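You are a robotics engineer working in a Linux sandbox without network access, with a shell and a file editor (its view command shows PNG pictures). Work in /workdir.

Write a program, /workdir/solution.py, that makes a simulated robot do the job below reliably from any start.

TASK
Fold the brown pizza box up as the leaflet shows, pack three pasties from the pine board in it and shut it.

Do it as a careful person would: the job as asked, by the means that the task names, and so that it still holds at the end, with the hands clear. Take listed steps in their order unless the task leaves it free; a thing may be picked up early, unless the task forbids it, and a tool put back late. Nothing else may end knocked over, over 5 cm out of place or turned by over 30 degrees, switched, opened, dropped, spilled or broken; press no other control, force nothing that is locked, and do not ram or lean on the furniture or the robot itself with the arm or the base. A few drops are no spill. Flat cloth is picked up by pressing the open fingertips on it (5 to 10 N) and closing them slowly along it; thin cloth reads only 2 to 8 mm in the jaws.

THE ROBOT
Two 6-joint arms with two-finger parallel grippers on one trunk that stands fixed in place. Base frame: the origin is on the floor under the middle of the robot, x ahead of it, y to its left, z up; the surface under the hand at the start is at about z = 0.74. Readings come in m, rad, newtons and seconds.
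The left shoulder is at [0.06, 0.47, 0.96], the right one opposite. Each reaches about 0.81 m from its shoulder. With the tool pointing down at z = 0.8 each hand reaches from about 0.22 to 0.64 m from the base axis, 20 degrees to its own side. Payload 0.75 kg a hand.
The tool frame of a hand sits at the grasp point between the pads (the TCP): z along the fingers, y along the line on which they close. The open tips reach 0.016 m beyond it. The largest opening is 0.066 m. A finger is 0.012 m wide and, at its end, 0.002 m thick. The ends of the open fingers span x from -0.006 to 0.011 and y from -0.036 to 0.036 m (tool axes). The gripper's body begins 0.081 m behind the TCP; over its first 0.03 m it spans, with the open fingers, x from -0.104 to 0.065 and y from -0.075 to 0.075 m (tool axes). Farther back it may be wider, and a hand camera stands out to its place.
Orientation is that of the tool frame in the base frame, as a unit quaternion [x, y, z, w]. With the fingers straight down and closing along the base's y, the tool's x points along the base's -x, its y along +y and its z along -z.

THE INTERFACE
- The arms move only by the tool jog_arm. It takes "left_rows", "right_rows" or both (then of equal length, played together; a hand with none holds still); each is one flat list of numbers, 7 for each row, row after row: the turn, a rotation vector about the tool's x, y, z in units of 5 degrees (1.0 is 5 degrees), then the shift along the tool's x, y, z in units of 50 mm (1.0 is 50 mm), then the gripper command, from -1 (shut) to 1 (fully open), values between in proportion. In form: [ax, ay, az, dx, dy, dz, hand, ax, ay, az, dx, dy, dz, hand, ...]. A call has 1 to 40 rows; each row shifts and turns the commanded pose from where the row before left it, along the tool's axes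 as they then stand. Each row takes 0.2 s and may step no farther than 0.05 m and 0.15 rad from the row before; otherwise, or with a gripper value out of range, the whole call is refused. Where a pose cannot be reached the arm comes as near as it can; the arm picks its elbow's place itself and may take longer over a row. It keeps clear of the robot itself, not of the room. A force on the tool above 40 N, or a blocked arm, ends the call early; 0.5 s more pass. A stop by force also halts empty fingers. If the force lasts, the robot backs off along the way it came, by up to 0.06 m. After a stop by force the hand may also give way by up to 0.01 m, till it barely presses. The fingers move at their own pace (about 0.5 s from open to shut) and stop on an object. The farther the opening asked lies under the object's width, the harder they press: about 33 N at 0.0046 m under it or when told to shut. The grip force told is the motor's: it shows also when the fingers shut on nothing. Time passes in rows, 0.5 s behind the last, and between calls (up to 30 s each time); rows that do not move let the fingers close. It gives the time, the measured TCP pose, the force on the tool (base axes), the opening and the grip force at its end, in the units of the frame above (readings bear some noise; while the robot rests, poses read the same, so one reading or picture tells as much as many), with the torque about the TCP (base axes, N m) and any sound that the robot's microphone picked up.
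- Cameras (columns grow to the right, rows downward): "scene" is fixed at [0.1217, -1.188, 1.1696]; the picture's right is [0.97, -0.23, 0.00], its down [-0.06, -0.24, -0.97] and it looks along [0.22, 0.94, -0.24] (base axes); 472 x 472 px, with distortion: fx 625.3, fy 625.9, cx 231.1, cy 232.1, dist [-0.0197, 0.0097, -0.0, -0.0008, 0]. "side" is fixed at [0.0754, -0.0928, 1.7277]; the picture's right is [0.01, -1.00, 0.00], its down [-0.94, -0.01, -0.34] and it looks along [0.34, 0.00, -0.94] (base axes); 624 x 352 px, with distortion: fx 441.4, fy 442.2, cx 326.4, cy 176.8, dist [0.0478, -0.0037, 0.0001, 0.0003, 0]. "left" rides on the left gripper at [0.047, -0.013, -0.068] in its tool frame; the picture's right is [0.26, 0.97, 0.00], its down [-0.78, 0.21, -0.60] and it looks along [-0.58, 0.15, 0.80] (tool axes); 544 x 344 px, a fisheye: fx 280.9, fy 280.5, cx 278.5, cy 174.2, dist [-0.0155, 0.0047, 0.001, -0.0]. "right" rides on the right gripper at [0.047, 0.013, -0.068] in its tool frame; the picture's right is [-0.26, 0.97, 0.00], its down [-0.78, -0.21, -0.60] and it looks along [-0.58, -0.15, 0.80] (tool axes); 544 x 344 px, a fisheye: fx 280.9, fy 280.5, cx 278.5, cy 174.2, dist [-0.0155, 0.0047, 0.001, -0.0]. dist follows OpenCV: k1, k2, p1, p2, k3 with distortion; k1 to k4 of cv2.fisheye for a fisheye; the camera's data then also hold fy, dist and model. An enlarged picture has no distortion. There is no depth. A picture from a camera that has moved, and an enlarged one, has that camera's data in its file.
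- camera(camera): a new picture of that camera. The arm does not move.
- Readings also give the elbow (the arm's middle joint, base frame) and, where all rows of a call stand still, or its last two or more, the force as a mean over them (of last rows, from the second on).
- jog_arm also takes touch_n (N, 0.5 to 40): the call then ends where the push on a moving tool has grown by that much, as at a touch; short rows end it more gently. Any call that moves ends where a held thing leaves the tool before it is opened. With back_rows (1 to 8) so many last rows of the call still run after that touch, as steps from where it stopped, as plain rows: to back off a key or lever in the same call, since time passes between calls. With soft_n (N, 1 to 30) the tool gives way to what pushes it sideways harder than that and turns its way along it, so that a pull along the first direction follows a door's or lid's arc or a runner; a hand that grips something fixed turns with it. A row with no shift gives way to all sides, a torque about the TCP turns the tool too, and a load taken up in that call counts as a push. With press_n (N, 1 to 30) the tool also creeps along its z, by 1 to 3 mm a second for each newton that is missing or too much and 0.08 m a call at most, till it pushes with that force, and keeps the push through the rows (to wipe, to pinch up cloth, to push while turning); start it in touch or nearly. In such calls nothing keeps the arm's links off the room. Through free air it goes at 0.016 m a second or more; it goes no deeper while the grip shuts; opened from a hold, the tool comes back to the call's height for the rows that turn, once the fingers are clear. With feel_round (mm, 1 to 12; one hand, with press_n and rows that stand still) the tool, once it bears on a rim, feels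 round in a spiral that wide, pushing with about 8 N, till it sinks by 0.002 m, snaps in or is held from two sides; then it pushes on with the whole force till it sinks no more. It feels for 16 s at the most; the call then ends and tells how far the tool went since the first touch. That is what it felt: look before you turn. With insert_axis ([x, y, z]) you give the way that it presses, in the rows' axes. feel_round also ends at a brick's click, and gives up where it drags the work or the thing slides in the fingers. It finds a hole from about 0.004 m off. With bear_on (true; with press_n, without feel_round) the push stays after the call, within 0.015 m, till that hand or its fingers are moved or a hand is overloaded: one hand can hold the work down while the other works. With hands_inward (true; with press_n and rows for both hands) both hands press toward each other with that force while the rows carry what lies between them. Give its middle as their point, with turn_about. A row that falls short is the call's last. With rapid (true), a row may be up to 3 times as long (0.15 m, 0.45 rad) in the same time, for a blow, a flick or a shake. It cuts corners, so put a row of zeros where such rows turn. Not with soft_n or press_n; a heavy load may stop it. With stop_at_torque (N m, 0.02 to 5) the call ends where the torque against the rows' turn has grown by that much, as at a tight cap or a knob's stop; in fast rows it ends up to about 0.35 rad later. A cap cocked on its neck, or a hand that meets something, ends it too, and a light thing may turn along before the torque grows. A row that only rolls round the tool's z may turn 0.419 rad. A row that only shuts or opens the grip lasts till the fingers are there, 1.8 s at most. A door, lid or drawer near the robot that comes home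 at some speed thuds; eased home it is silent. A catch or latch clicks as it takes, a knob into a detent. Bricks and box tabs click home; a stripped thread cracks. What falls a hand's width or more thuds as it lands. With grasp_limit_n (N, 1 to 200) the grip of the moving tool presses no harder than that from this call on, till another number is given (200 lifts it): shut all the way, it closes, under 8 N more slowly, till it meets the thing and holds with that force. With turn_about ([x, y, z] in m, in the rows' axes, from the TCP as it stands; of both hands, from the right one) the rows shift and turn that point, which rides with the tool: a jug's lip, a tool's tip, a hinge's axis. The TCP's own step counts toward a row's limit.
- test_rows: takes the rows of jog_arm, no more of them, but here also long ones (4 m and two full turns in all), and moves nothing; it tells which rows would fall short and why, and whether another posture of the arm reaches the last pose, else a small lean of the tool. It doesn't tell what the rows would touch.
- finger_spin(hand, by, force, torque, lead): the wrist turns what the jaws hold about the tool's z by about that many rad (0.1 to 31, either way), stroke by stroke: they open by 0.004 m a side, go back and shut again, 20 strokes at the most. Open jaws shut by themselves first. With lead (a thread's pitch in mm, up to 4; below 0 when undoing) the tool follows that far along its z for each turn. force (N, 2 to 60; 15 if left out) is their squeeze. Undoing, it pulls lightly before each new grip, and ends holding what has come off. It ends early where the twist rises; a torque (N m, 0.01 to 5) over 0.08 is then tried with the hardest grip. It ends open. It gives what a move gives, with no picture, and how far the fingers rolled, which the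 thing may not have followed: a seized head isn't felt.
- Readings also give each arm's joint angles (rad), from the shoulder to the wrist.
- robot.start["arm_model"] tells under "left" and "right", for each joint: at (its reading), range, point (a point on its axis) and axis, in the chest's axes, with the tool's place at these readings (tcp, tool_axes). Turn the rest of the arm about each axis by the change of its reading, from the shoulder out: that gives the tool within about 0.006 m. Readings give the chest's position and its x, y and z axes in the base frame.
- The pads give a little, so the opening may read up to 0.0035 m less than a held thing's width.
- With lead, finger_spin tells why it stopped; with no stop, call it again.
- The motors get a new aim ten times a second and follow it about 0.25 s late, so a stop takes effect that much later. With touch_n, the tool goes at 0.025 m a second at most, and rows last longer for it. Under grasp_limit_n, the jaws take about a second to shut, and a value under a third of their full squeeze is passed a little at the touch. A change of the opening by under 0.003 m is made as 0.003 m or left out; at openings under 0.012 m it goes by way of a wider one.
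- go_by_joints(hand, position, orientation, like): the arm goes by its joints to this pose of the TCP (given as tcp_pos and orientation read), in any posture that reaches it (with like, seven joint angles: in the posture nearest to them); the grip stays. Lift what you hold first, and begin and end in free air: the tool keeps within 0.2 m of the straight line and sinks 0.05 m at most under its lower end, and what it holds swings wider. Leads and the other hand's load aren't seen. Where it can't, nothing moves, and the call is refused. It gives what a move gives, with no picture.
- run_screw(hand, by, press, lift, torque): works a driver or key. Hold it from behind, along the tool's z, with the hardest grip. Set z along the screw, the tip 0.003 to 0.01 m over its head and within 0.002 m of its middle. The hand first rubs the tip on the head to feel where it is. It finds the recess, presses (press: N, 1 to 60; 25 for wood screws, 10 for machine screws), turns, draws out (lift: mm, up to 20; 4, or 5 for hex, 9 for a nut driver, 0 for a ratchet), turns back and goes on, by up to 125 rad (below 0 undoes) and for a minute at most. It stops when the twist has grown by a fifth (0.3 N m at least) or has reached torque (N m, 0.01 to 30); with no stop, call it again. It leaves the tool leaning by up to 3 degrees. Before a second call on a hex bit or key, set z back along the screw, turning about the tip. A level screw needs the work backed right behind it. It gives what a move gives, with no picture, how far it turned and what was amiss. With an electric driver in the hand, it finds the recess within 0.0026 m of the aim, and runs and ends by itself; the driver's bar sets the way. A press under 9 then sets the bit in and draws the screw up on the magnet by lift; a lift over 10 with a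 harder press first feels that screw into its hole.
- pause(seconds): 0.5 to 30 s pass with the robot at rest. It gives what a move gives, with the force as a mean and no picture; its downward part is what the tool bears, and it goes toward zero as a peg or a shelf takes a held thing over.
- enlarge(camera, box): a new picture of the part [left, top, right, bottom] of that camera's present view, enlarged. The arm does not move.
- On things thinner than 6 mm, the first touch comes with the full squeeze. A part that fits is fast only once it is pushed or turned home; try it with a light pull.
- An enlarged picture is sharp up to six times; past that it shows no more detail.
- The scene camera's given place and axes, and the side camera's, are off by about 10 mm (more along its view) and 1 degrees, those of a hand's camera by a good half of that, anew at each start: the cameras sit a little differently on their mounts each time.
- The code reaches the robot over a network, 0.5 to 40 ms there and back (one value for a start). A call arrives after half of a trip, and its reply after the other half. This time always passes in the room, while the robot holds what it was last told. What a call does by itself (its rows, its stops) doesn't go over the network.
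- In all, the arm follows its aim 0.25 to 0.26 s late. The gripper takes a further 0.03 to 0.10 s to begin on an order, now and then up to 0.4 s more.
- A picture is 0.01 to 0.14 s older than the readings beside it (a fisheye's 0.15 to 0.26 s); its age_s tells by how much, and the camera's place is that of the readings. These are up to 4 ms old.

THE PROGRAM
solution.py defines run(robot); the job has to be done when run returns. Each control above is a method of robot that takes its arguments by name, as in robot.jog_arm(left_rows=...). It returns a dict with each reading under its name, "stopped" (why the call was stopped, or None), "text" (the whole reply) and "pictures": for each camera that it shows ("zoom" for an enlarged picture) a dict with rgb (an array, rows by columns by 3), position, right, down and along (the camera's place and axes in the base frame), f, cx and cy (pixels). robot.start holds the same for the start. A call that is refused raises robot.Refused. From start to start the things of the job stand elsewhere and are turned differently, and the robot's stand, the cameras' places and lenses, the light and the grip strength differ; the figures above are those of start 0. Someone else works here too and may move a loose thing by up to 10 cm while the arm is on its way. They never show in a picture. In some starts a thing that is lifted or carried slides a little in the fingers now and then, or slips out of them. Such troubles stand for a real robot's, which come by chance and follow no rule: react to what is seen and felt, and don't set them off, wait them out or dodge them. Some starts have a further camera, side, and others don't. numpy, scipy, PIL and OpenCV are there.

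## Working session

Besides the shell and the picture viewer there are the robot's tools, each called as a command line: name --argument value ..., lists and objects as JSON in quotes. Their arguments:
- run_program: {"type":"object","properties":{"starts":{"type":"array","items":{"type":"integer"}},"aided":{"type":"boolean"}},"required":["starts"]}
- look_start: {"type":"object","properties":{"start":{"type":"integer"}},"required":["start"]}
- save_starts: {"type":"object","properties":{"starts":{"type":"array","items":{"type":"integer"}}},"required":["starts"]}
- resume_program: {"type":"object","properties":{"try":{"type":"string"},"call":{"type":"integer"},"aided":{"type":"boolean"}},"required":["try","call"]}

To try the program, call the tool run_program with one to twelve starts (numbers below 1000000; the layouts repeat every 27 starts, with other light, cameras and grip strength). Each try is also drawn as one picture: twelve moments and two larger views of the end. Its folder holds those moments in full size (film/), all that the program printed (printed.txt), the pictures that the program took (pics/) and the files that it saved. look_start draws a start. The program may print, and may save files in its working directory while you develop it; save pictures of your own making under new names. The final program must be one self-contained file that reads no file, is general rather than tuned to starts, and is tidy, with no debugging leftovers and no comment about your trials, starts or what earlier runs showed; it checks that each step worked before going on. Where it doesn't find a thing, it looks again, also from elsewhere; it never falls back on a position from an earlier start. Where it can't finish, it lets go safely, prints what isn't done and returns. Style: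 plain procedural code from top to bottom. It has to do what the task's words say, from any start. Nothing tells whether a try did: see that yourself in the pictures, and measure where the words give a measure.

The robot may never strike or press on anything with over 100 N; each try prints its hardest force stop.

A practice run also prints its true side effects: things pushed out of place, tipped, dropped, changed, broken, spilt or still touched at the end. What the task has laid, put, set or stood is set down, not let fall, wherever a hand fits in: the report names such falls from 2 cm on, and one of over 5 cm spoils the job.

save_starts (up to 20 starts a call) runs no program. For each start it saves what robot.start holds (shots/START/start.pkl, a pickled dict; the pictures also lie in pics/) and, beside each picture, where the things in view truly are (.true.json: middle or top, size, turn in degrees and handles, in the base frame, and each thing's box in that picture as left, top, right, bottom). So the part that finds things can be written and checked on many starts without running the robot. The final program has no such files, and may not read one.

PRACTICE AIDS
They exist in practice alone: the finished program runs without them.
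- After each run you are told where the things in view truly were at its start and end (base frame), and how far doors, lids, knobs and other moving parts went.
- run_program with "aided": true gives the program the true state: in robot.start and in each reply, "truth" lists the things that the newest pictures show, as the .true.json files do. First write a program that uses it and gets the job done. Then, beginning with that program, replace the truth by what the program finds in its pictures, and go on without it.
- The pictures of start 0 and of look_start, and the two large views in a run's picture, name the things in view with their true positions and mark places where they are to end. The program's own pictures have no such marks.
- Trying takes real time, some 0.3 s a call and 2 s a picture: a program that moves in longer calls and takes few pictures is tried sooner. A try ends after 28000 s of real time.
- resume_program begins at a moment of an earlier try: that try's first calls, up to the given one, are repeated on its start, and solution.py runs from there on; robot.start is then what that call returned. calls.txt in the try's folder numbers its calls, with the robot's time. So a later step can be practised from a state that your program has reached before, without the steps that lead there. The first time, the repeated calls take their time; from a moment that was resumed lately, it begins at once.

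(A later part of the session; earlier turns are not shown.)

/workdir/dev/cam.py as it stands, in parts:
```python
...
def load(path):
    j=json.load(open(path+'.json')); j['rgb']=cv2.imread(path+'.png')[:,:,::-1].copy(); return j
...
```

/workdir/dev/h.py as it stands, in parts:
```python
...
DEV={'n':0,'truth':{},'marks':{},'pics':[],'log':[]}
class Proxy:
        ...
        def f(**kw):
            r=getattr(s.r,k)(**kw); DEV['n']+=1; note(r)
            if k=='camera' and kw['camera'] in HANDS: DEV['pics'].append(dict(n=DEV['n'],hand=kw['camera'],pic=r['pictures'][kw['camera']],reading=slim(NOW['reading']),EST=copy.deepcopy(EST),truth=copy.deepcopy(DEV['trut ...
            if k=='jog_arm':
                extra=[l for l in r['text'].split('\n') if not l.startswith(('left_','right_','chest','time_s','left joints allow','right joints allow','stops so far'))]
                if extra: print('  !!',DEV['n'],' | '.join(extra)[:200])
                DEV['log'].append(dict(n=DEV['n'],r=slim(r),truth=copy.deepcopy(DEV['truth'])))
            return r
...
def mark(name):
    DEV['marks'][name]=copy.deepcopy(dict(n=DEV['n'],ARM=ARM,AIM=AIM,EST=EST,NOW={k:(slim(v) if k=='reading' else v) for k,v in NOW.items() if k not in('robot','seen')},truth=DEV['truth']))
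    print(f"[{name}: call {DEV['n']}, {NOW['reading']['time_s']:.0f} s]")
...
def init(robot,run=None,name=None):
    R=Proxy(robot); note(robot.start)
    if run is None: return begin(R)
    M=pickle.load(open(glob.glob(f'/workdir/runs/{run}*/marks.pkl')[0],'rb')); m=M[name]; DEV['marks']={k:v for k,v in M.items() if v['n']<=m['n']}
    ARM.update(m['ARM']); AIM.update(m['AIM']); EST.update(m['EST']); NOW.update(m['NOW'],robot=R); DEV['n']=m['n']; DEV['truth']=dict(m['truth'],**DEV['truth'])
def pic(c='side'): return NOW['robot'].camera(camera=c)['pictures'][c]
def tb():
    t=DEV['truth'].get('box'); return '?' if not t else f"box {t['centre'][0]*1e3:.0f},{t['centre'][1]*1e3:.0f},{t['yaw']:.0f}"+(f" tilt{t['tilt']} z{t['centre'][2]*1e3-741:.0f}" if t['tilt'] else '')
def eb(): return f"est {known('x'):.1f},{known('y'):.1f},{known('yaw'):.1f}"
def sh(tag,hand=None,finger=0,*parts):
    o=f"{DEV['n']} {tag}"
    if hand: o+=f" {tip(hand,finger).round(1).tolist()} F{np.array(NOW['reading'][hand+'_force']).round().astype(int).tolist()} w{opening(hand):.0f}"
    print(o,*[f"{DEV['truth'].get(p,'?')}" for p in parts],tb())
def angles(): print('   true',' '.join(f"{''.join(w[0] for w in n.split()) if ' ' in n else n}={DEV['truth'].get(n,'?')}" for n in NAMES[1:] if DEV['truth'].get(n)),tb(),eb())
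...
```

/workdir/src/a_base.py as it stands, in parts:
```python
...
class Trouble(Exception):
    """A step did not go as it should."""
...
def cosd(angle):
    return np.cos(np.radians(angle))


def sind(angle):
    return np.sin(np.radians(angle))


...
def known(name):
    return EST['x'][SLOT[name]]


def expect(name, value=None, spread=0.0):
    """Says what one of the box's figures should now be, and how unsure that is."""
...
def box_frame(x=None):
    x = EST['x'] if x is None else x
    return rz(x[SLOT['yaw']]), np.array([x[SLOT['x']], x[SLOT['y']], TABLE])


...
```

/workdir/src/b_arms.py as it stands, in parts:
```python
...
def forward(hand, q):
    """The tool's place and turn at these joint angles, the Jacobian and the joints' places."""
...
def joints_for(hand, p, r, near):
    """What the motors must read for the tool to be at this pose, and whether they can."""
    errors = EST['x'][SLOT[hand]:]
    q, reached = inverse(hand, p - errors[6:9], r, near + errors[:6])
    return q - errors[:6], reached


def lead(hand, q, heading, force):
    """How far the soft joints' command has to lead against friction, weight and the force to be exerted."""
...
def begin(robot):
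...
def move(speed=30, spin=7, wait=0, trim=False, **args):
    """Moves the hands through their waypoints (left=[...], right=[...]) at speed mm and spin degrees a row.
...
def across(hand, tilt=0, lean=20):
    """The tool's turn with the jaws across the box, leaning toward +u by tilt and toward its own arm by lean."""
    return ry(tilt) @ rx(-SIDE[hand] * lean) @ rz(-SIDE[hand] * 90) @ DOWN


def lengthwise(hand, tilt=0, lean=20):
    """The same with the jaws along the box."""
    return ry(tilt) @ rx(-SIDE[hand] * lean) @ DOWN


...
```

View /workdir/tops0.png

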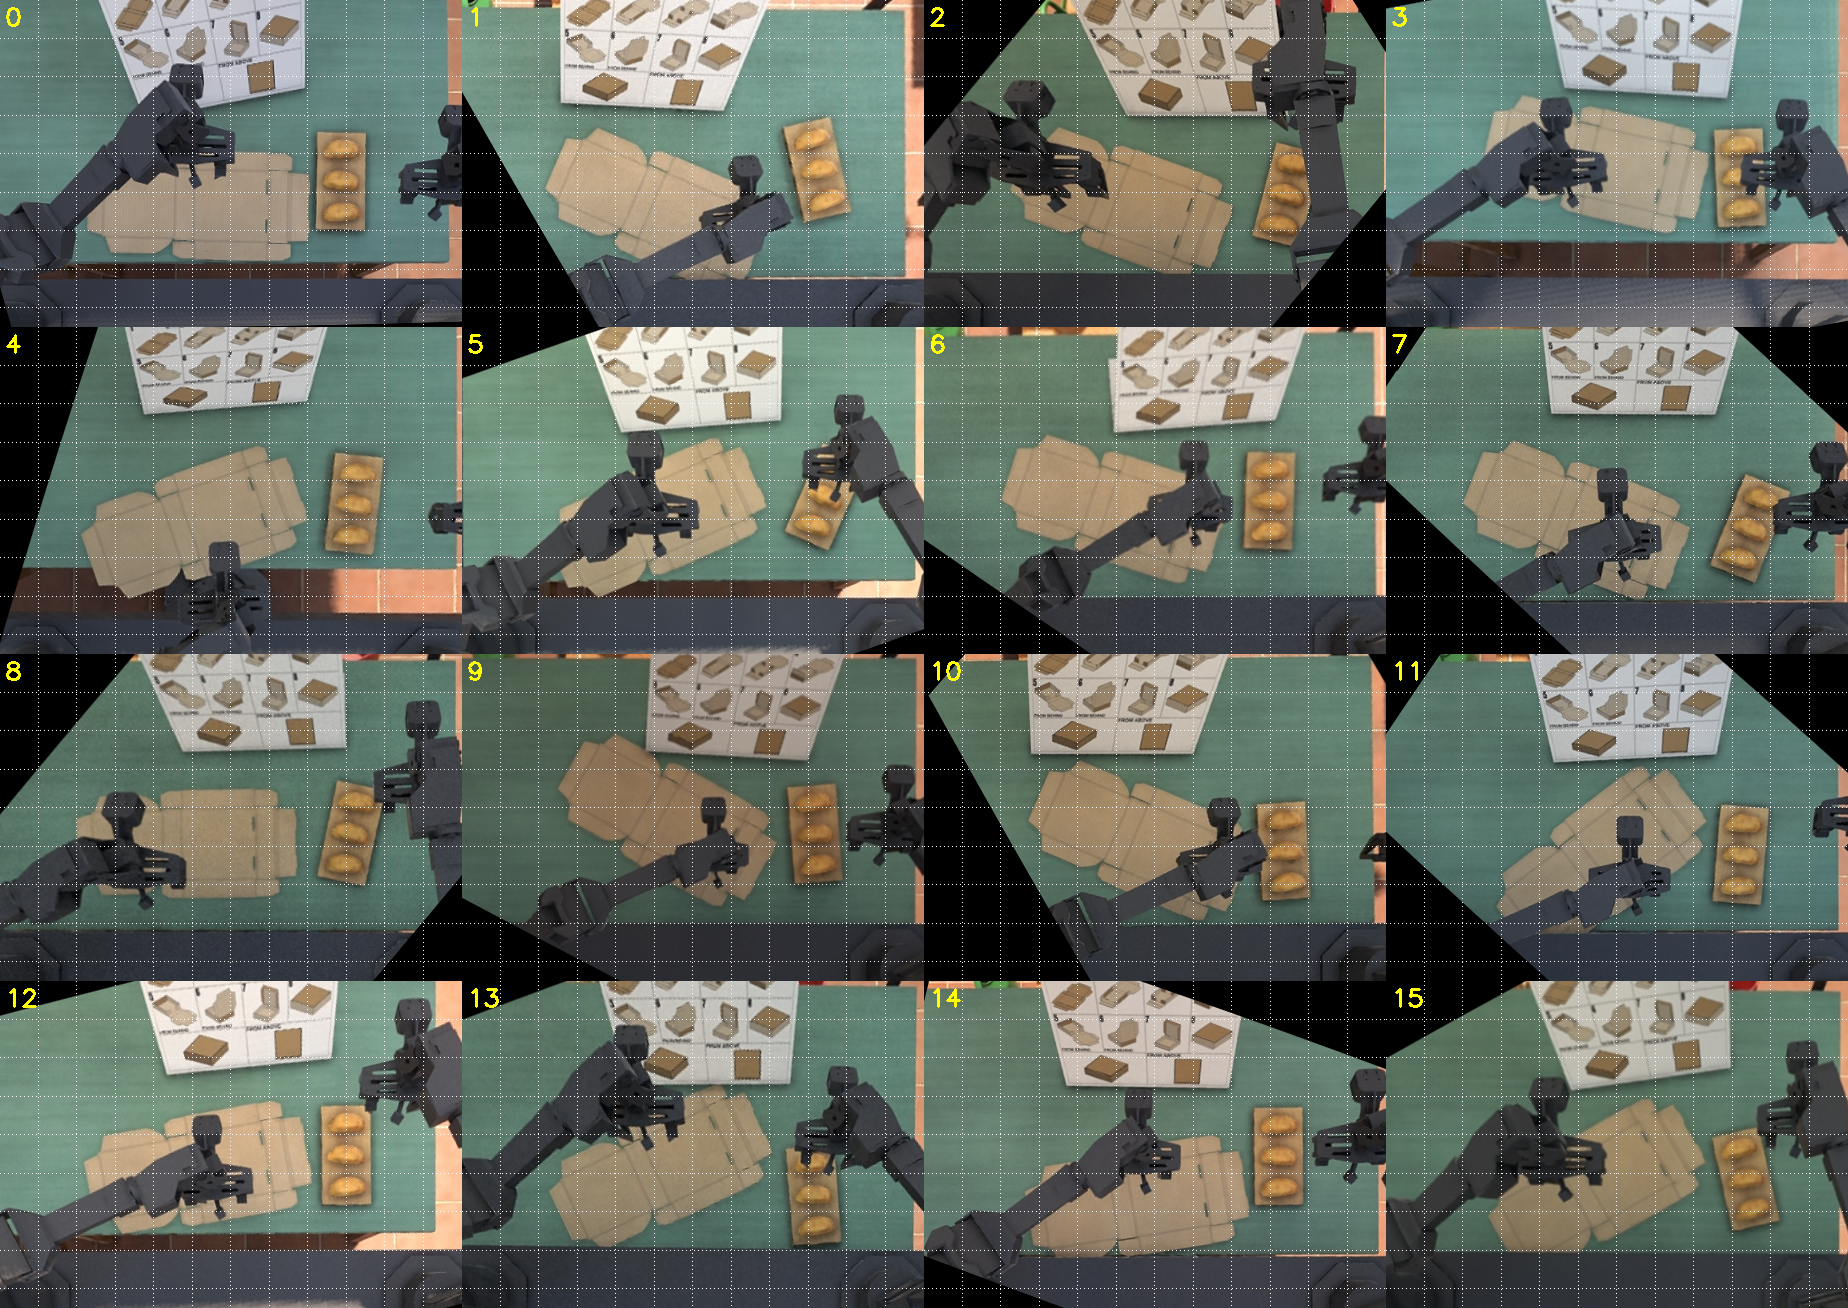

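```bash
cd /workdir; cat > src/d_start.py <<'E'
# ---------------------------------------------------------------- finding and placing the blank

def mirror_pose(hand, x, y, z, r, width=OPEN):
    """A waypoint in the room, y being counted toward the hand's own side."""
    return at(np.array([x, SIDE[hand] * y, z]), r, width, frame=ROOM)


def survey():
    """Looks at the blank from several postures, which also tells how the arms differ from their readings."""
    move(**{h: [mirror_pose(h, 330, 160, 230, lengthwise(h, 0, 10))] for h in HANDS}, wait=2, trim=True)
    expect('x', 400)
    expect('y', 0)
    if not any(look(hand, search=(220, range(-60, 61, 4))) for hand in HANDS):
        raise Trouble('the blank was not found')
    look('right')
    for x, y, z, tilt, lean in ((400, 200, 170, 0, 0), (350, 170, 110, -30, 10), (430, 170, 100, 25, 20), (390, 170, 70, 0, 10)):
        move(**{h: [mirror_pose(h, x, y, z, across(h, tilt, lean))] for h in HANDS}, wait=2, trim=True)
        for hand in HANDS:
            look(hand)


E
cat > solution.py <<'E'
exec(open('/workdir/dev/h.py').read())
_look=look
def look(h,**k):
    ok=_look(h,**k); print('  look',h,ok,NOW['seen'][1:],eb()); return ok
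@guarded
def run(robot):
    init(robot); survey(); mark('survey'); angles()
    for h in HANDS: print(h,np.degrees(EST['x'][SLOT[h]:][:6]),EST['x'][SLOT[h]:][6:12])
    V={'left':190,'right':-50}
    def both(z,F=0,frame=None,rows=1): return {h:at(np.array([0,V[h],z]),across(h,0,20),0,force=(0,0,-F),frame=frame,rows=rows) for h in HANDS}
    def seq(*a): return {h:[x[h] for x in a] for h in HANDS}
    move(**seq(both(20)),wait=1,trim=True)
    move(**seq(both(3),both(3,6,rows=2)),speed=10)
    for h in HANDS: sh('down',h)
    goal=(rz(0),np.array([420,20,TABLE]))
    move(**seq(both(3,6,goal)),speed=8,spin=2,wait=2)
    for h in HANDS: sh('dragged',h)
    move(**seq(both(3,0,goal),both(70,0,goal)),speed=20,wait=2)
    expect('x',420,15); expect('y',20,15); expect('yaw',0,5)
    look('right'); look('left'); pic(); angles(); mark('drag')
E
```

```text
(no output)
```

run_program --starts '[9]' --aided true

```text
start 9: the program ran to its end; ended at 24 s after 22 calls; force stops 0; side effects: none; picture: runs/026_start9/film.png
truly, at the start (base frame, m): brown pizza box middle [0.42, -0.002, 0.741], turned -29.0 degrees; pasty middle [0.419, -0.313, 0.764], turned -91.0 degrees; brown pizza box inside top [0.421, 0.0, 0.743], turned -29.0 degrees; pasty middle [0.499, -0.307, 0.764], turned -83.0 degrees; pasty middle [0.339, -0.319, 0.764], turned -80.0 degrees; brown pizza box left front ear middle [0.259, -0.053, 0.741], turned to -0.0 degrees (shut 90.0, open 0.0); brown pizza box left side middle [0.319, 0.054, 0.741], turned to 0.0 degrees (shut 90.0, open 0.0); brown pizza box front wall middle [0.361, -0.107, 0.741], turned to -0.0 degrees (shut 90.0, open 0.0); brown pizza box wall top middle [0.348, -0.131, 0.741], turned to -0.0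 degrees (shut 90.0, open 0.0); brown pizza box inner wall middle [0.335, -0.155, 0.741], turned to 0.0 degrees (shut 90.0, open 0.0); brown pizza box left back ear middle [0.378, 0.159, 0.741], turned to 0.0 degrees (shut 90.0, open 0.0); brown pizza box back wall middle [0.479, 0.104, 0.741], turned to -0.0 degrees (shut 90.0, open 0.0); brown pizza box right front ear middle [0.461, -0.165, 0.741], turned to -0.0 degrees (shut 90.0, open 0.0); brown pizza box right side middle [0.521, -0.058, 0.741], turned to 0.0 degrees (shut 90.0, open 0.0); pine board middle [0.419, -0.313, 0.746], turned -86.0 degrees; brown pizza box right back ear middle [0.579, 0.047, 0.741], turned to 0.0 degrees (shut 90.0, open 0.0)
truly, at the end (base frame, m): brown pizza box middle [0.43, 0.022, 0.742], turned -17.0 degrees; pasty middle [0.419, -0.313, 0.764], turned -91.0 degrees; brown pizza box inside top [0.43, 0.023, 0.743], turned -17.0 degrees; pasty middle [0.499, -0.307, 0.764], turned -83.0 degrees; pasty middle [0.339, -0.319, 0.764], turned -80.0 degrees; brown pizza box front wall middle [0.395, -0.094, 0.742], turned to 0.0 degrees (shut 90.0, open 0.0); brown pizza box left lid wing middle [0.397, 0.282, 0.742], turned to 0.5 degrees (shut 90.0, open 0.0); brown pizza box left back ear middle [0.354, 0.17, 0.742], turned to 0.2 degrees (shut 90.0, open 0.0); brown pizza box lid middle [0.498, 0.248, 0.741], turned to 0.0 degrees (shut 90.0, open 0.0); brown pizza box back wall middle [0.464, 0.137, 0.742], turned to -0.0 degrees (shut 90.0, open 0.0); brown pizza box wall top middle [0.387, -0.12, 0.742], turned to -0.0 degrees (shut 90.0, open 0.0); brown pizza box right side middle [0.54, -0.011, 0.742], turned to 0.3 degrees (shut 90.0, open 0.0); brown pizza box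 inner wall middle [0.379, -0.146, 0.742], turned to -0.0 degrees (shut 90.0, open 0.0); brown pizza box right front ear middle [0.505, -0.129, 0.742], turned to 0.1 degrees (shut 90.0, open 0.0); brown pizza box left side middle [0.319, 0.055, 0.742], turned to 0.2 degrees (shut 90.0, open 0.0); brown pizza box left front ear middle [0.284, -0.062, 0.742], turned to 0.0 degrees (shut 90.0, open 0.0)
truly, parts that move: brown pizza box left front ear turns from 90 (shut) to 0 (open) degrees: -0 at the start, -0 to -0 on the way, 0 at the end; brown pizza box left side turns from 90 (shut) to 0 (open) degrees: 0 at the start, 0 to 0.2 on the way, 0.2 at the end; brown pizza box front wall turns from 90 (shut) to 0 (open) degrees: -0 at the start, -0 to -0 on the way, 0 at the end; brown pizza box wall top turns from 90 (shut) to 0 (open) degrees: -0 at the start, -0 to -0 on the way, -0 at the end; brown pizza box inner wall turns from 90 (shut) to 0 (open) degrees: 0 at the start, 0 to 0 on the way, -0 at the end; brown pizza box left back ear turns from 90 (shut) to 0 (open) degrees: 0 at the start, 0 to 0.2 on the way, 0.2 at the end; brown pizza box back wall turns from 90 (shut) to 0 (open) degrees: -0 at the start, -0 to -0 on the way, -0 at the end; brown pizza box right front ear turns from 90 (shut) to 0 (open) degrees: -0 at the start, -0 to 0.1 on the way, 0.1 at the end
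  look left True (185, 1) est 416.2,0.9,-31.3
  look right True (145, 1) est 420.3,-3.3,-29.3
  look left True (197, 4) est 420.6,-3.7,-29.0
  look right True (257, 2) est 418.5,-4.4,-29.2
  look left True (187, 2) est 418.7,-4.5,-29.2
  look right True (235, 1) est 417.2,-4.7,-29.4
  look left True (144, 20) est 417.3,-4.9,-29.5
  look right True (204, 2) est 418.2,-4.2,-29.4
  look left True (141, 19) est 418.0,-4.1,-29.3
  look right True (186, 2) est 417.9,-4.0,-29.4
[survey: call 15, 14 s]
   true  box 420,-2,-29 est 417.9,-4.0,-29.4
left [ 1.   0.2 -0.3 -2.7  0.3  2.7] [-0.8 -1.1 -1.3  2.4  2.2 -7.3]
right [-0.1  0.4  0.1 -1.   1.2  3.5] [  1.2   0.8   2.1  -0.5   3.7 -12.4]
17 down [-0.3, 192.0, 3.4] F[-10, 5, 12] w0 box 420,-2,-29
17 down [0.3, -49.0, 3.4] F[-1, -1, 9] w0 box 420,-2,-29
18 dragged [-105.1, 191.7, 4.0] F[8, -3, 0] w0 box 429,22,-17
18 dragged [7.9, -21.6, 2.9] F[-8, -7, 12] w0 box 429,22,-17
  look right True (91, 0) est 428.1,21.7,-16.8
  look left True (92, 14) est 427.8,20.1,-16.8
   true near=0.2 nbe=0.2 nw=0.5 far=0.3 ffe=0.1 box 430,22,-17 est 427.8,20.1,-16.8
[drag: call 22, 24 s]
```

```bash
cd /workdir; tail -n +2 runs/022_start8/solution.py; cut -c1-110 runs/022_start8/printed.txt | head -24; echo; tail -n +4 runs/020_start8/solution.py | cut -c1-200;  cut -c1-110 runs/020_start8/printed.txt | head -14
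```

```text
def run(robot):
    init(robot,('021_start8',24)); setbox(0.437,0.038,1)
    def ang(): return truth()['left side']['now']
    def W(): return S['r']['right_width']*1000
    def st(tag):
        c=truth()['base']['centre']
        print(S['n'],tag,ang(),f"w{W():.1f} f{S['r']['right_finger_force']}",np.round(S['r']['right_force']).astype(int),S['r']['right_moment'][1],tip('right',-1),round(c[0]*1e3-437),round(c[1]*1e3-38))
    R0=Rx(22)@Rz(90)@DOWN
    def T(t): return Ry(-t)@R0
    v=-45
    def mv(t,w,g,F,u=-75,**kw):
        a=wp((u,v,3+t/10),T(-t),w,-1,F=F); a['g']=g/33-1
        go(right=[a],w=kw.pop('rot',0.04),**kw)
    pic('side')
    go(right=[dict(p=A['right']['p']+[0,0,0.02],g=1)])
    go(right=[wp((-78,v,30),T(0),66,-1)],learn=1)
    F=(0,0,-14); u=-78
    for k in range(4):
      try:
        go(right=[wp((u,v,12),T(0),66,-1)],learn=1)
        mv(0,66,66,F,u=u,rot=0.1); st('down')
        w=48*np.cos(np.radians(ang()))+7
        mv(0,w,max(0,w-15),F,u=u,hold=4,grasp_limit_n=14); st('sq')
        for t in (12,24,36):
            mv(t,W(),max(0,W()-10),F,u=u,rot=0.06); st(t)
      except RuntimeError: st('stop')
      go(right=[dict(F=np.zeros(3),g=min(66,W()+30)/33-1)],hold=2); st('open')
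      go(right=[dict(p=A['right']['p']+[0,0,0.012],g=1)]); pic('right')
      c=truth()['base']['centre']; setbox(c[0],c[1],truth()['base']['yaw'])
29 down 5.9 w65.9 f0.0 [-5 -6 22] -0.6 [-79.3 -47.6   3.7] 16 1
30 sq 4.9 w44.3 f15.3 [-5 -4 20] -0.43 [-82.4 -46.9   4.2] 14 0
31 12 16.3 w44.3 f15.3 [-10 -11  24] -0.65 [-81.8 -46.1   5.8] 14 0
32 24 27.6 w44.3 f15.1 [-9 -8 24] -0.69 [-81.  -45.5   7.5] 14 0
33 36 38.4 w44.3 f14.3 [-10  -9  26] -0.58 [-79.8 -45.3   8.6] 14 1
34 open 13.7 w65.1 f0.0 [-6 -7  8] -0.02 [-72.1 -41.2   8. ] 19 4
38 down 13.7 w65.9 f0.0 [-3 -6 26] 0.77 [-79.5 -48.6   3.6] 19 4
39 sq 13.7 w55.1 f12.0 [-10 -11  24] -0.61 [-83.6 -47.6   3.5] 16 5
40 12 26.4 w53.2 f9.2 [-8 -8 20] -0.62 [-84.9 -45.9   5. ] 16 5
41 24 38.4 w47.3 f6.3 [-6 -9 34] -0.7 [-88.9 -44.7   6.5] 17 5
42 36 48.2 w44.0 f12.3 [-13 -10  25] -0.46 [-89.  -42.7   7.9] 20 5
  !! ['stops so far: 1, the hardest at 40 N', 'stopped in row 2 (right hand): the force on the tool passed its
Traceback (most recent call last):
  File "solution.py", line 28, in run
    go(right=[dict(F=np.zeros(3),g=min(66,W()+30)/33-1)],hold=2); st('open')
    ~~^^^^^^^^^^^^^^^^^^^^^^^^^^^^^^^^^^^^^^^^^^^^^^^^^^^^^^^^^^
  File "<string>", line 78, in go
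RuntimeError: stopped in row 2 (right hand): the force on the tool passed its limit at 40 N (the readings are 

    def ang(): return truth()['left side']['now']
    def W(): return S['r']['right_width']*1000
    def st(tag):
        c=truth()['base']['centre']
        print(S['n'],tag,ang(),f"w{W():.1f} f{S['r']['right_finger_force']}",np.round(S['r']['right_force']).astype(int),S['r']['right_moment'][1],tip('right',-1),round(c[0]*1e3-404),round(c[1]*1e3-31
    R0=Rz(4)@Rx(15)@Rz(90)@DOWN
    def T(t): return Ry(-t)@R0
    v=-30
    def mv(t,w,g,F,u=-75,**kw):
        a=wp((u,v,3+t/10),T(-t),w,-1,F=F); a['g']=g/33-1
        kw.setdefault('w',0.04) if False else None
        go(right=[a],w=kw.pop('rot',0.04),**kw)
    pic('side')
    F=(3,0,-18)
    mv(0.5,66,66,(0,0,-18))
    mv(0.5,61,44,F,hold=4,grasp_limit_n=12); st('sq')
    for t,N in ((7,12),(12,17),(17,22),(24,22),(32,22),(40,22)):
        mv(t,W(),43,F,grasp_limit_n=N); st(t)
    mv(40,W(),W(),(0,0,-8)); 
    mv(40,66,66,(0,0,-8),hold=2); st('open'); pic('right')
    c=truth()['base']['centre']; setbox(c[0],c[1],1)
    F=(0,0,-12); u=-84
    mv(2,66,66,(0,0,-6),u=u,rot=0.1); st('back')
    mv(2,45,30,F,u=u,hold=4,grasp_limit_n=12); st('sq')
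    for t in (15,30,40):
        mv(t,W(),W()-12,F,u=u,rot=0.06); st(t)
    mv(40,66,66,(0,0,-8),u=u,hold=2); st('open')
    mv(2,66,66,(0,0,-6),u=u,rot=0.1); st('back'); pic('right')
14 sq 0.0 w61.8 f9.5 [-10  -8  23] -0.36 [-76.  -30.2   3.2] 0 0
15 7 7.1 w61.3 f9.8 [-10  -6  22] -0.73 [-74.3 -29.1   3.6] 2 1
16 12 12.8 w60.8 f14.5 [-12  -7  22] -0.82 [-74.  -28.4   4.4] 2 1
17 17 0.1 w42.4 f0.0 [-6  1 17] -0.46 [-76.5 -28.5   5.4] 5 2
18 24 0.1 w40.5 f0.1 [-14  -9  25] -0.37 [-75.7 -28.    6.1] 5 2
19 32 0.1 w39.7 f0.1 [-15  -9  29] -0.3 [-75.3 -27.4   7. ] 5 2
20 40 0.1 w39.4 f0.1 [-15  -9  29] -0.23 [-74.5 -27.2   7.7] 5 2
22 open 0.5 w65.6 f0.0 [ 8 11  2] 0.03 [-67.5 -27.4   8. ] 11 4
24 back 0.5 w65.9 f0.0 [4 5 0] -0.04 [-78.3 -31.4   3.5] 12 5
25 sq 0.5 w57.8 f9.6 [-7 -9 18] -0.57 [-78.1 -29.8   3.6] 12 6
26 15 0.1 w45.9 f0.5 [ 0  0 10] -0.16 [-80.3 -30.1   5.2] 11 5
27 30 0.2 w35.1 f0.1 [-4 -3 14] -0.31 [-81.2 -30.3   7.2] 10 4
28 40 0.2 w21.9 f0.0 [-4 -2 16] -0.19 [-81.3 -30.6   8.3] 9 4
29 open 0.6 w65.6 f0.0 [ 9 10  3] -0.05 [-74.9 -29.2   7.9] 14 7
```

```bash
cd /workdir; cat >> src/d_start.py <<'E'
def together(*waypoints):
    """Turns a list of {hand: waypoint} into each hand's list of waypoints."""
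    return {hand: [w[hand] for w in waypoints] for hand in waypoints[0]}


def loosen(shift=10, yaw=4):
    """The box has been handled, so it may have moved."""
    for name, spread in (('x', shift), ('y', shift), ('yaw', yaw)):
        expect(name, spread=spread)


def slide_blank(x, y):
    """Slides the blank under two fingertips till it lies square to the robot at x, y."""
    spots = {'left': 190, 'right': -50}

    def tips(z, push=0, frame=None, rows=1):
        return {h: at(np.array([0, v, z]), across(h), 0, force=(0, 0, -push), frame=frame, rows=rows) for h, v in spots.items()}

    for _ in range(4):
        if np.hypot(known('x') - x, known('y') - y) < 8 and abs(known('yaw')) < 3:
            return
        goal = (np.eye(3), np.array([x, y, TABLE]))
        move(**together(tips(70), tips(20)), wait=1, trim=True)
        move(**together(tips(3), tips(3, 14, rows=2)), speed=10)
        move(**together(tips(3, 14, goal)), speed=8, spin=2, wait=2)
        move(**together(tips(3, 0, goal), tips(25, 0, goal)), speed=15)
        move(**{h: [mirror_pose(h, x, 170 + SIDE[h] * y, 130, across(h, 0, 5))] for h in HANDS}, wait=2, trim=True)
        for name, value, spread in (('x', x, 20), ('y', y, 20), ('yaw', 0, 8)):
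            expect(name, value, spread)
        look('right', search=(120, range(-40, 41, 4)))
        look('left')
    raise Trouble('the blank does not slide')


E
cat > solution.py <<'E'
exec(open('/workdir/dev/h.py').read())
_look=look
def look(h,**k):
    ok=_look(h,**k); print('  look',h,ok,NOW['seen'][1:],eb(),tb()); return ok
def wall(s):
    name='far' if s>0 else 'near'
    def pinch(z,t,w,F=0,g=None,rows=1):
        a=at(np.array([s*78,70,z]),across('left',-s*t,25),w,-s,force=(0,0,-F),rows=rows)
        return a if g is None else dict(a,w=g)
    R=across('right',s*20,28)
    def hook(u,z,F=(0,0,0),rows=1): return at(np.array([s*u,-70,z]),R,OPEN,-s,force=F,rows=rows)
    def on(a,r,off,F):
        return hook(91.5+r*cosd(a)+off*sind(a),1.5+r*sind(a)-off*cosd(a),(-s*F*sind(a),0,F*cosd(a)))
    move(left=[pinch(60,0,66),pinch(15,0,66)],right=[hook(150,60),hook(150,15)],wait=1,trim=True)
    move(left=[pinch(3,0,66),pinch(3,0,66,18,rows=2)],right=[hook(148,1),hook(147,1,(0,0,-4))],speed=10); sh('down','left',s,name); sh('down','right',-s,name)
    move(left=[pinch(3,0,61,18,44)],wait=4,grasp_limit_n=12); sh('sq','left',s,name)
    move(left=[pinch(3.8,8,61,18,44)],spin=2.3); sh('lift','left',s,name)
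    move(right=[hook(135,1,(-s*3,0,-4))],speed=5); sh('in','right',-s,name)
    for a,r,off,F in ((15,45,6,(6,3)),(25,43,6,(7,4)),(35,42,5,(7,5))):
        move(right=[hook(91.5+r*cosd(a)+off*sind(a),1.5+r*sind(a)-off*cosd(a),(-s*F[0],0,F[1]))],speed=4); sh(a,'right',-s,name)
    for a,r in ((50,38),(65,34),(80,32)):
        move(right=[on(a,r,2,8)],speed=6); sh(a,'right',-s,name)
    move(right=[on(50,34,2,3),on(25,36,4,0)],speed=10); sh('rest','right',-s,name)
    def hold(u,z,w=0,F=0): return at(np.array([s*u,75,z]),across('left',0,25),w,force=(0,0,-F),rows=2 if F else 1)
    move(left=[pinch(3.8,8,61,0,66),pinch(60,0,66),hold(0,60),hold(0,15)],speed=20,grasp_limit_n=200); mark(name+' half')
    move(left=[hold(0,3),hold(0,3,0,18)],speed=10)
    move(right=[on(a,32,2,min(8,(a-30)*0.16)) for a in (40,60,80,100,120)],speed=8); sh(120,'right',-s,name)
    for a in (135,145,155):
        move(right=[on(a,32,2,8+(a-130)*0.2)],speed=6); sh(a,'right',-s,name,name+' front ear')
    move(right=[on(a,32,2,max(0,min(6,(a-85)*0.08))) for a in range(145,60,-20)]+[hook(115,90)],speed=10); sh('rest','right',-s,name,name+' front ear',name+' back ear')
@guarded
def run(robot):
    init(robot); survey(); mark('survey')
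    slide_blank(420,20); mark('slid')
    wall(-1); mark('near'); pic(); angles()
E
```

```text
(no output)
```

run_program --starts '[9]' --aided true

```text
start 9: the program ran to its end; ended at 20 s after 18 calls; force stops 1, the hardest at 40 N; side effects: oven box is still touched; picture: runs/027_start9/film.png
truly, at the start (base frame, m): brown pizza box middle [0.42, -0.002, 0.741], turned -29.0 degrees; pasty middle [0.419, -0.313, 0.764], turned -91.0 degrees; brown pizza box inside top [0.421, 0.0, 0.743], turned -29.0 degrees; pasty middle [0.499, -0.307, 0.764], turned -83.0 degrees; pasty middle [0.339, -0.319, 0.764], turned -80.0 degrees; brown pizza box left front ear middle [0.259, -0.053, 0.741], turned to -0.0 degrees (shut 90.0, open 0.0); brown pizza box left side middle [0.319, 0.054, 0.741], turned to 0.0 degrees (shut 90.0, open 0.0); brown pizza box front wall middle [0.361, -0.107, 0.741], turned to -0.0 degrees (shut 90.0, open 0.0); brown pizza box wall top middle [0.348, -0.131, 0.741], turned to -0.0 degrees (shut 90.0, open 0.0); brown pizza box inner wall middle [0.335, -0.155, 0.741], turned to 0.0 degrees (shut 90.0, open 0.0); brown pizza box left back ear middle [0.378, 0.159, 0.741], turned to 0.0 degrees (shut 90.0, open 0.0); brown pizza box back wall middle [0.479, 0.104, 0.741], turned to -0.0 degrees (shut 90.0, open 0.0); brown pizza box right front ear middle [0.461, -0.165, 0.741], turned to -0.0 degrees (shut 90.0, open 0.0); brown pizza box right side middle [0.521, -0.058, 0.741], turned to 0.0 degrees (shut 90.0, open 0.0); pine board middle [0.419, -0.313, 0.746], turned -86.0 degrees; brown pizza box right back ear middle [0.579, 0.047, 0.741], turned to 0.0 degrees (shut 90.0, open 0.0)
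truly, at the end (base frame, m): brown pizza box middle [0.419, 0.01, 0.741], turned -24.0 degrees; pasty middle [0.419, -0.313, 0.764], turned -91.0 degrees; brown pizza box inside top [0.419, 0.011, 0.743], turned -24.0 degrees; pasty middle [0.499, -0.307, 0.764], turned -83.0 degrees; pasty middle [0.339, -0.319, 0.764], turned -80.0 degrees; brown pizza box lid middle [0.514, 0.226, 0.741], turned to -0.0 degrees (shut 90.0, open 0.0); brown pizza box front wall middle [0.37, -0.101, 0.742], turned to 0.1 degrees (shut 90.0, open 0.0); brown pizza box back wall middle [0.467, 0.12, 0.741], turned to 0.0 degrees (shut 90.0, open 0.0); brown pizza box wall top middle [0.359, -0.126, 0.742], turned to -0.0 degrees (shut 90.0, open 0.0); brown pizza box left lid wing middle [0.418, 0.272, 0.742], turned to 0.5 degrees (shut 90.0, open 0.0); brown pizza box inner wall middle [0.348, -0.15, 0.742], turned to -0.0 degrees (shut 90.0, open 0.0); brown pizza box left back ear middle [0.362, 0.166, 0.742], turned to 0.0 degrees (shut 90.0, open 0.0); brown pizza box left side middle [0.313, 0.056, 0.742], turned to 0.2 degrees (shut 90.0, open 0.0); brown pizza box right side middle [0.524, -0.037, 0.742], turned to 0.1 degrees (shut 90.0, open 0.0); brown pizza box right lid wing middle [0.612, 0.186, 0.742], turned to 0.4 degrees (shut 90.0, open 0.0); brown pizza box left front ear middle [0.264, -0.056, 0.742], turned to 0.2 degrees (shut 90.0, open 0.0)
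truly, parts that move: brown pizza box left front ear turns from 90 (shut) to 0 (open) degrees: -0 at the start, -0 to 0.2 on the way, 0.2 at the end; brown pizza box left side turns from 90 (shut) to 0 (open) degrees: 0 at the start, 0 to 0.2 on the way, 0.2 at the end; brown pizza box front wall turns from 90 (shut) to 0 (open) degrees: -0 at the start, -0 to 0.1 on the way, 0.1 at the end; brown pizza box wall top turns from 90 (shut) to 0 (open) degrees: -0 at the start, -0 to -0 on the way, -0 at the end; brown pizza box inner wall turns from 90 (shut) to 0 (open) degrees: 0 at the start, 0 to 0 on the way, -0 at the end; brown pizza box left back ear turns from 90 (shut) to 0 (open) degrees: 0 at the start, 0 to 0 on the way, 0 at the end; brown pizza box back wall turns from 90 (shut) to 0 (open) degrees: -0 at the start, -0.1 to -0 on the way, 0 at the end; brown pizza box right front ear turns from 90 (shut) to 0 (open) degrees: -0 at the start, -0 to 0.2 on the way, 0.2 at the end
  look left True (182, 3) est 416.1,0.5,-31.3 box 420,-2,-29
  look right True (144, 0) est 420.6,-3.3,-29.3 box 420,-2,-29
  look left True (195, 8) est 420.8,-3.4,-29.0 box 420,-2,-29
  look right True (265, 1) est 418.7,-4.2,-29.3 box 420,-2,-29
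  look left True (185, 2) est 418.5,-4.2,-29.2 box 420,-2,-29
  look right True (238, 1) est 417.2,-4.5,-29.4 box 420,-2,-29
  look left True (143, 17) est 417.4,-4.8,-29.4 box 420,-2,-29
  look right True (197, 2) est 418.0,-4.0,-29.3 box 420,-2,-29
  look left True (140, 21) est 417.8,-3.9,-29.3 box 420,-2,-29
  look right True (183, 2) est 417.7,-3.8,-29.3 box 420,-2,-29
[survey: call 15, 14 s]
  !! 18 stopped in row 8 (right hand): the force on the tool passed its limit at 40 N (the readings are from after the stop); the commanded pose is now the measured one
Traceback (most recent call last):
  File "<string>", line 51, in run
  File "solution.py", line 34, in run
    slide_blank(420,20); mark('slid')
    ~~~~~~~~~~~^^^^^^^^
  File "/workdir/src/d_start.py", line 46, in slide_blank
    move(**together(tips(3, 14, goal)), speed=8, spin=2, wait=2)
    ~~~~^^^^^^^^^^^^^^^^^^^^^^^^^^^^^^^^^^^^^^^^^^^^^^^^^^^^^^^^
  File "/workdir/src/b_arms.py", line 154, in move
    raise Trouble(reply['stopped'])
<run_path>.Trouble: stopped in row 8 (right hand): the force on the tool passed its limit at 40 N (the readings are from after the stop); the commanded pose is now the measured one

[error: call 18, 20 s]
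```

```bash
cd /workdir; cat > dev/off.py <<'E'
exec(open('/workdir/dev/h.py').read())
class Fake:
    Refused=Exception
    def __init__(s,st): s.start=st
begin(Fake(pickle.load(open('/workdir/shots/8/start.pkl','rb'))))
def box(x,y,yaw=0):
    for k,v in zip(('x','y','yaw'),(x,y,yaw)): expect(k,v)
def solve(h,w):
    best=None
    for q6 in (0,-1.5,1.5):
        q,ok=joints_for(h,w['p'],w['R'],np.array([SIDE[h]*0.7,0.5,1.0,0,1.4,q6]))
        if np.abs(forward(h,q)[0]-w['p']).max()<0.5:
            q[5]=(q[5]+np.pi)%(2*np.pi)-np.pi
            m=np.minimum(q-ARM[h]['range'][:,0],ARM[h]['range'][:,1]-q).min()
            if best is None or m>best[0]: best=(m,q)
    return best or (-9,None)
E
cat > dev/t3.py <<'E'
exec(open('/workdir/dev/off.py').read())
np.set_printoptions(precision=2)
box(410,0)
for h,v in (('right',-50),('left',190)):
  for lean in (0,10,20,35):
    w=at(np.array([0,v,3]),across(h,0,lean),0); m,q=solve(h,w); J=forward(h,q)[2]; J3=J[:3]+np.cross(J[3:].T,w['R']@[0,0,16]).T
    C=J3@np.diag(1/STIFFNESS)@J3.T/1000; fr=lead(h,q,np.ones(6),np.zeros(3))-lead(h,q,np.zeros(6),np.zeros(3))
    print(h,lean,q,'Czz %.2f'%C[2,2],'Cz/Czz',C[2,:2]/C[2,2],'eig',np.linalg.eigvalsh(C),'fric N',(J3[2]*fr)/C[2,2])
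E
python3 dev/t3.py; python3 -c "
import pickle
for e in pickle.load(open('/workdir/runs/027_start9/log.pkl','rb'))['log'][-3:]:
    r=e['r']; print(e['n'],r['right_force'],r['right_tcp_pos'],r['left_force'],r['left_tcp_pos'])"
```

```text
right 0 [ 0.88  0.94  1.07 -0.    1.13 -0.69] Czz 1.46 Cz/Czz [0.38 0.45] eig [0.68 2.41 7.91] fric N [ 0.   -5.85 -1.25 -0.    0.   -0.  ]
right 10 [ 0.83  0.85  1.27  0.15  0.9  -0.82] Czz 1.52 Cz/Czz [0.37 0.58] eig [0.57 2.65 7.41] fric N [ 0.   -5.34 -1.22  0.04 -0.04  0.  ]
right 20 [ 0.78  0.79  1.43  0.38  0.71 -1.05] Czz 1.61 Cz/Czz [0.41 0.6 ] eig [0.48 2.82 6.95] fric N [ 0.   -4.8  -1.15  0.06 -0.06  0.  ]
right 35 [ 0.71  0.76  1.61  0.96  0.56 -1.64] Czz 1.69 Cz/Czz [0.42 0.54] eig [0.39 2.72 6.81] fric N [ 0.   -4.24 -1.05  0.1   0.01  0.  ]
left 0 [ 0.68  0.65  1.66 -0.    0.83 -0.89] Czz 0.98 Cz/Czz [ 0.62 -0.5 ] eig [0.53 2.33 5.3 ] fric N [ 0.   -5.98 -1.4  -0.    0.   -0.  ]
left 10 [ 0.61  0.61  1.77  0.23  0.68 -1.13] Czz 1.02 Cz/Czz [ 0.64 -0.6 ] eig [0.46 2.46 4.95] fric N [-0.   -5.47 -1.37  0.05 -0.04  0.  ]
left 20 [ 0.54  0.59  1.86  0.56  0.58 -1.49] Czz 1.06 Cz/Czz [ 0.65 -0.6 ] eig [0.41 2.43 4.82] fric N [-0.   -4.98 -1.28  0.1  -0.01  0.  ]
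left 35 [ 0.43  0.61  1.96  1.12  0.62 -2.11] Czz 1.19 Cz/Czz [ 0.55 -0.59] eig [0.4  2.35 4.89] fric N [-0.   -4.14 -1.02  0.13  0.13  0.  ]
16 [0.5, 0.5, 2.5] [0.3906, -0.0453, 0.7815] [0.8, -1.2, 2.8] [0.5183, 0.1666, 0.7817]
17 [-3.8, -3.9, 19.9] [0.3914, -0.0467, 0.7627] [-2.3, 1.2, 25.5] [0.5156, 0.1675, 0.7635]
18 [3.4, 2.2, -0.3] [0.396, -0.0369, 0.7634] [-6.7, 2.9, 1.8] [0.4853, 0.1938, 0.7676]
```

```bash
cd /workdir; cat > solution.py <<'E'
exec(open('/workdir/dev/h.py').read())
@guarded
def run(robot):
    init(robot,'027','survey')
    spots = {'left': 190, 'right': -50}
    x0,y0,a0=known('x'),known('y'),known('yaw')
    def fr(t): return (rz(a0*(1-t)),np.array([x0+t*(420-x0),y0+t*(20-y0),TABLE]))
    def tips(z,t,push=0,rows=1,mu=0):
        o={}
        for h,v in spots.items():
            w=at(np.array([0,v,z]),across(h),0,frame=fr(t),rows=rows); d=at(np.array([0,v,z]),across(h),0,frame=fr(t+.01))['p']-w['p']
            o[h]=dict(w,F=push*(mu*d/np.linalg.norm(d)-[0,0,1]))
        return o
    def st(t):
        b=DEV['truth']['box']; f=(rz(b['yaw']),np.array([b['centre'][0]*1e3-2,b['centre'][1]*1e3-2,TABLE])); a,o=box_frame()
        print(t,tb(),*[f"{(f[0].T@(a@tip(h)+o-f[1])).round().tolist()} F{np.round(NOW['reading'][h+'_force']).tolist()}" for h in HANDS])
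    pic()
    move(**together(tips(70,0), tips(20,0)), wait=1, trim=True)
    move(**together(tips(3,0), tips(3,0,7,rows=2)), speed=10); st(0)
    for t in (.2,.4,.6,.8,1):
        move(**together(tips(3,t-.19,7,mu=0.6),tips(3,t,7,mu=0.6)),speed=8,spin=2); st(t)
E
```

```text
(no output)
```

resume_program --try "027_start9" --call 15 --aided true

```text
start 9: the program ran to its end; ended at 25 s after 8 calls; force stops 0; side effects: oven box is still touched; oven box lid is still touched; picture: runs/028_start9/film.png
truly, at the start (base frame, m): brown pizza box middle [0.42, -0.002, 0.741], turned -29.0 degrees; pasty middle [0.419, -0.313, 0.764], turned -91.0 degrees; brown pizza box inside top [0.421, 0.0, 0.743], turned -29.0 degrees; pasty middle [0.499, -0.307, 0.764], turned -83.0 degrees; pasty middle [0.339, -0.319, 0.764], turned -80.0 degrees; brown pizza box left front ear middle [0.259, -0.053, 0.741], turned to -0.0 degrees (shut 90.0, open 0.0); brown pizza box left side middle [0.319, 0.054, 0.741], turned to 0.0 degrees (shut 90.0, open 0.0); brown pizza box front wall middle [0.361, -0.107, 0.741], turned to -0.0 degrees (shut 90.0, open 0.0); brown pizza box wall top middle [0.348, -0.131, 0.741], turned to -0.0 degrees (shut 90.0, open 0.0); brown pizza box inner wall middle [0.335, -0.155, 0.741], turned to 0.0 degrees (shut 90.0, open 0.0); brown pizza box left back ear middle [0.378, 0.159, 0.741], turned to 0.0 degrees (shut 90.0, open 0.0); brown pizza box back wall middle [0.479, 0.104, 0.741], turned to -0.0 degrees (shut 90.0, open 0.0); brown pizza box right front ear middle [0.461, -0.165, 0.741], turned to -0.0 degrees (shut 90.0, open 0.0); brown pizza box right side middle [0.521, -0.058, 0.741], turned to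 0.0 degrees (shut 90.0, open 0.0); pine board middle [0.419, -0.313, 0.746], turned -86.0 degrees; brown pizza box right back ear middle [0.579, 0.047, 0.741], turned to 0.0 degrees (shut 90.0, open 0.0)
truly, at the end (base frame, m): brown pizza box middle [0.428, 0.024, 0.741], turned -9.0 degrees; pasty middle [0.419, -0.313, 0.764], turned -91.0 degrees; brown pizza box inside top [0.429, 0.026, 0.743], turned -9.0 degrees; pasty middle [0.499, -0.307, 0.764], turned -83.0 degrees; pasty middle [0.339, -0.319, 0.764], turned -80.0 degrees; brown pizza box lid middle [0.466, 0.257, 0.741], turned to -0.0 degrees (shut 90.0, open 0.0); brown pizza box front wall middle [0.409, -0.095, 0.741], turned to 0.0 degrees (shut 90.0, open 0.0); brown pizza box left lid wing middle [0.362, 0.277, 0.742], turned to 0.5 degrees (shut 90.0, open 0.0); brown pizza box back wall middle [0.447, 0.143, 0.741], turned to 0.0 degrees (shut 90.0, open 0.0); brown pizza box wall top middle [0.405, -0.122, 0.741], turned to -0.0 degrees (shut 90.0, open 0.0); brown pizza box left back ear middle [0.333, 0.161, 0.742], turned to 0.2 degrees (shut 90.0, open 0.0); brown pizza box inner wall middle [0.401, -0.149, 0.742], turned to -0.0 degrees (shut 90.0, open 0.0); brown pizza box right side middle [0.543, 0.006, 0.742], turned to 0.1 degrees (shut 90.0, open 0.0); brown pizza box right front ear middle [0.523, -0.115, 0.742], turned to 0.0 degrees (shut 90.0, open 0.0); brown pizza box left side middle [0.314, 0.042, 0.742], turned to 0.2 degrees (shut 90.0, open 0.0); brown pizza box left front ear middle [0.295, -0.079, 0.742], turned to 0.0 degrees (shut 90.0, open 0.0)
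truly, parts that move: brown pizza box left front ear turns from 90 (shut) to 0 (open) degrees: -0 at the start, -0 to -0 on the way, 0 at the end; brown pizza box left side turns from 90 (shut) to 0 (open) degrees: 0 at the start, 0 to 0.2 on the way, 0.2 at the end; brown pizza box front wall turns from 90 (shut) to 0 (open) degrees: -0 at the start, -0 to 0.1 on the way, 0 at the end; brown pizza box wall top turns from 90 (shut) to 0 (open) degrees: -0 at the start, -0 to -0 on the way, -0 at the end; brown pizza box inner wall turns from 90 (shut) to 0 (open) degrees: 0 at the start, 0 to 0 on the way, -0 at the end; brown pizza box left back ear turns from 90 (shut) to 0 (open) degrees: 0 at the start, 0 to 0.2 on the way, 0.2 at the end; brown pizza box back wall turns from 90 (shut) to 0 (open) degrees: -0 at the start, -0 to -0 on the way, 0 at the end; brown pizza box right front ear turns from 90 (shut) to 0 (open) degrees: -0 at the start, -0 to -0 on the way, 0 at the end
0 box 420,-1,-29 [3.0, 191.0, 3.0] F[-2.0, 1.0, 13.0] [-0.0, -53.0, 3.0] F[-6.0, -7.0, 15.0]
0.2 box 424,6,-24 [-6.0, 192.0, 4.0] F[12.0, -5.0, 6.0] [2.0, -54.0, 3.0] F[-7.0, -4.0, 8.0]
0.4 box 425,10,-20 [-14.0, 193.0, 4.0] F[9.0, -4.0, 4.0] [3.0, -53.0, 3.0] F[-7.0, -3.0, 10.0]
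0.6 box 426,15,-17 [-25.0, 192.0, 4.0] F[9.0, -3.0, 5.0] [4.0, -53.0, 3.0] F[-9.0, -6.0, 10.0]
0.8 box 427,19,-13 [-33.0, 192.0, 4.0] F[10.0, -1.0, 5.0] [5.0, -52.0, 3.0] F[-8.0, -6.0, 11.0]
1 box 428,24,-9 [-39.0, 191.0, 4.0] F[9.0, -2.0, 3.0] [7.0, -52.0, 3.0] F[-9.0, -7.0, 10.0]
```

```bash
cd /workdir; python3 - <<'E'
s=open('src/d_start.py').read()
s=s[:s.index('def slide_blank')]+'''def slide_blank(x, y):
    """Slides the blank under two fingertips, stroke by stroke, till it lies square to the robot at x, y."""
    spots = {'left': np.array([0, 230, 0]), 'right': np.array([0, -60, 0])}

    def tips(z, frame, push=0, drag=0, rows=1):
        return {h: dict(at(spot + [0, 0, z], across(h), 0, frame=frame, rows=rows), F=push * (drag * ways[h] - [0, 0, 1]))
                for h, spot in spots.items()}

    for _ in range(8):
        here = np.array([known('x'), known('y'), known('yaw')])
        step = [x, y, 0] - here
        if np.hypot(*step[:2]) < 8 and abs(step[2]) < 2.5:
            return
        step *= min(1.25, 100 / (np.hypot(*step[:2]) + 4 * abs(step[2])))
        start, end = [(rz(p[2]), np.array([*p[:2], TABLE])) for p in (here, here + step)]
        ways = {h: end[0] @ spot + end[1] - start[0] @ spot - start[1] for h, spot in spots.items()}
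        ways = {h: way / max(np.linalg.norm(way), 10) for h, way in ways.items()}
        move(**together(tips(70, start), tips(20, start)), wait=1, trim=True)
        move(**together(tips(3, start), tips(3, start, 8, rows=2), tips(3, start, 8, 0.6), tips(3, end, 8, 0.6)), speed=8, spin=2, wait=1)
        move(**together(tips(3, end), tips(25, end)), speed=15)
        move(**{h: [mirror_pose(h, x, 170 + SIDE[h] * y, 130, across(h, 0, 5))] for h in HANDS}, wait=2, trim=True)
        for name, value, spread in zip(('x', 'y', 'yaw'), here + 0.75 * step, (20, 20, 8)):
            expect(name, value, spread)
        look('right', search=(120, known('yaw') + np.arange(-24, 25, 4)))
        look('left')
    raise Trouble('the blank does not slide')


'''
open('src/d_start.py','w').write(s)
s=open('runs/027_start9/solution.py').read().replace("init(robot); survey(); mark('survey')","init(robot,'027','survey')")
open('solution.py','w').write(s)
E
```

```text
(no output)
```

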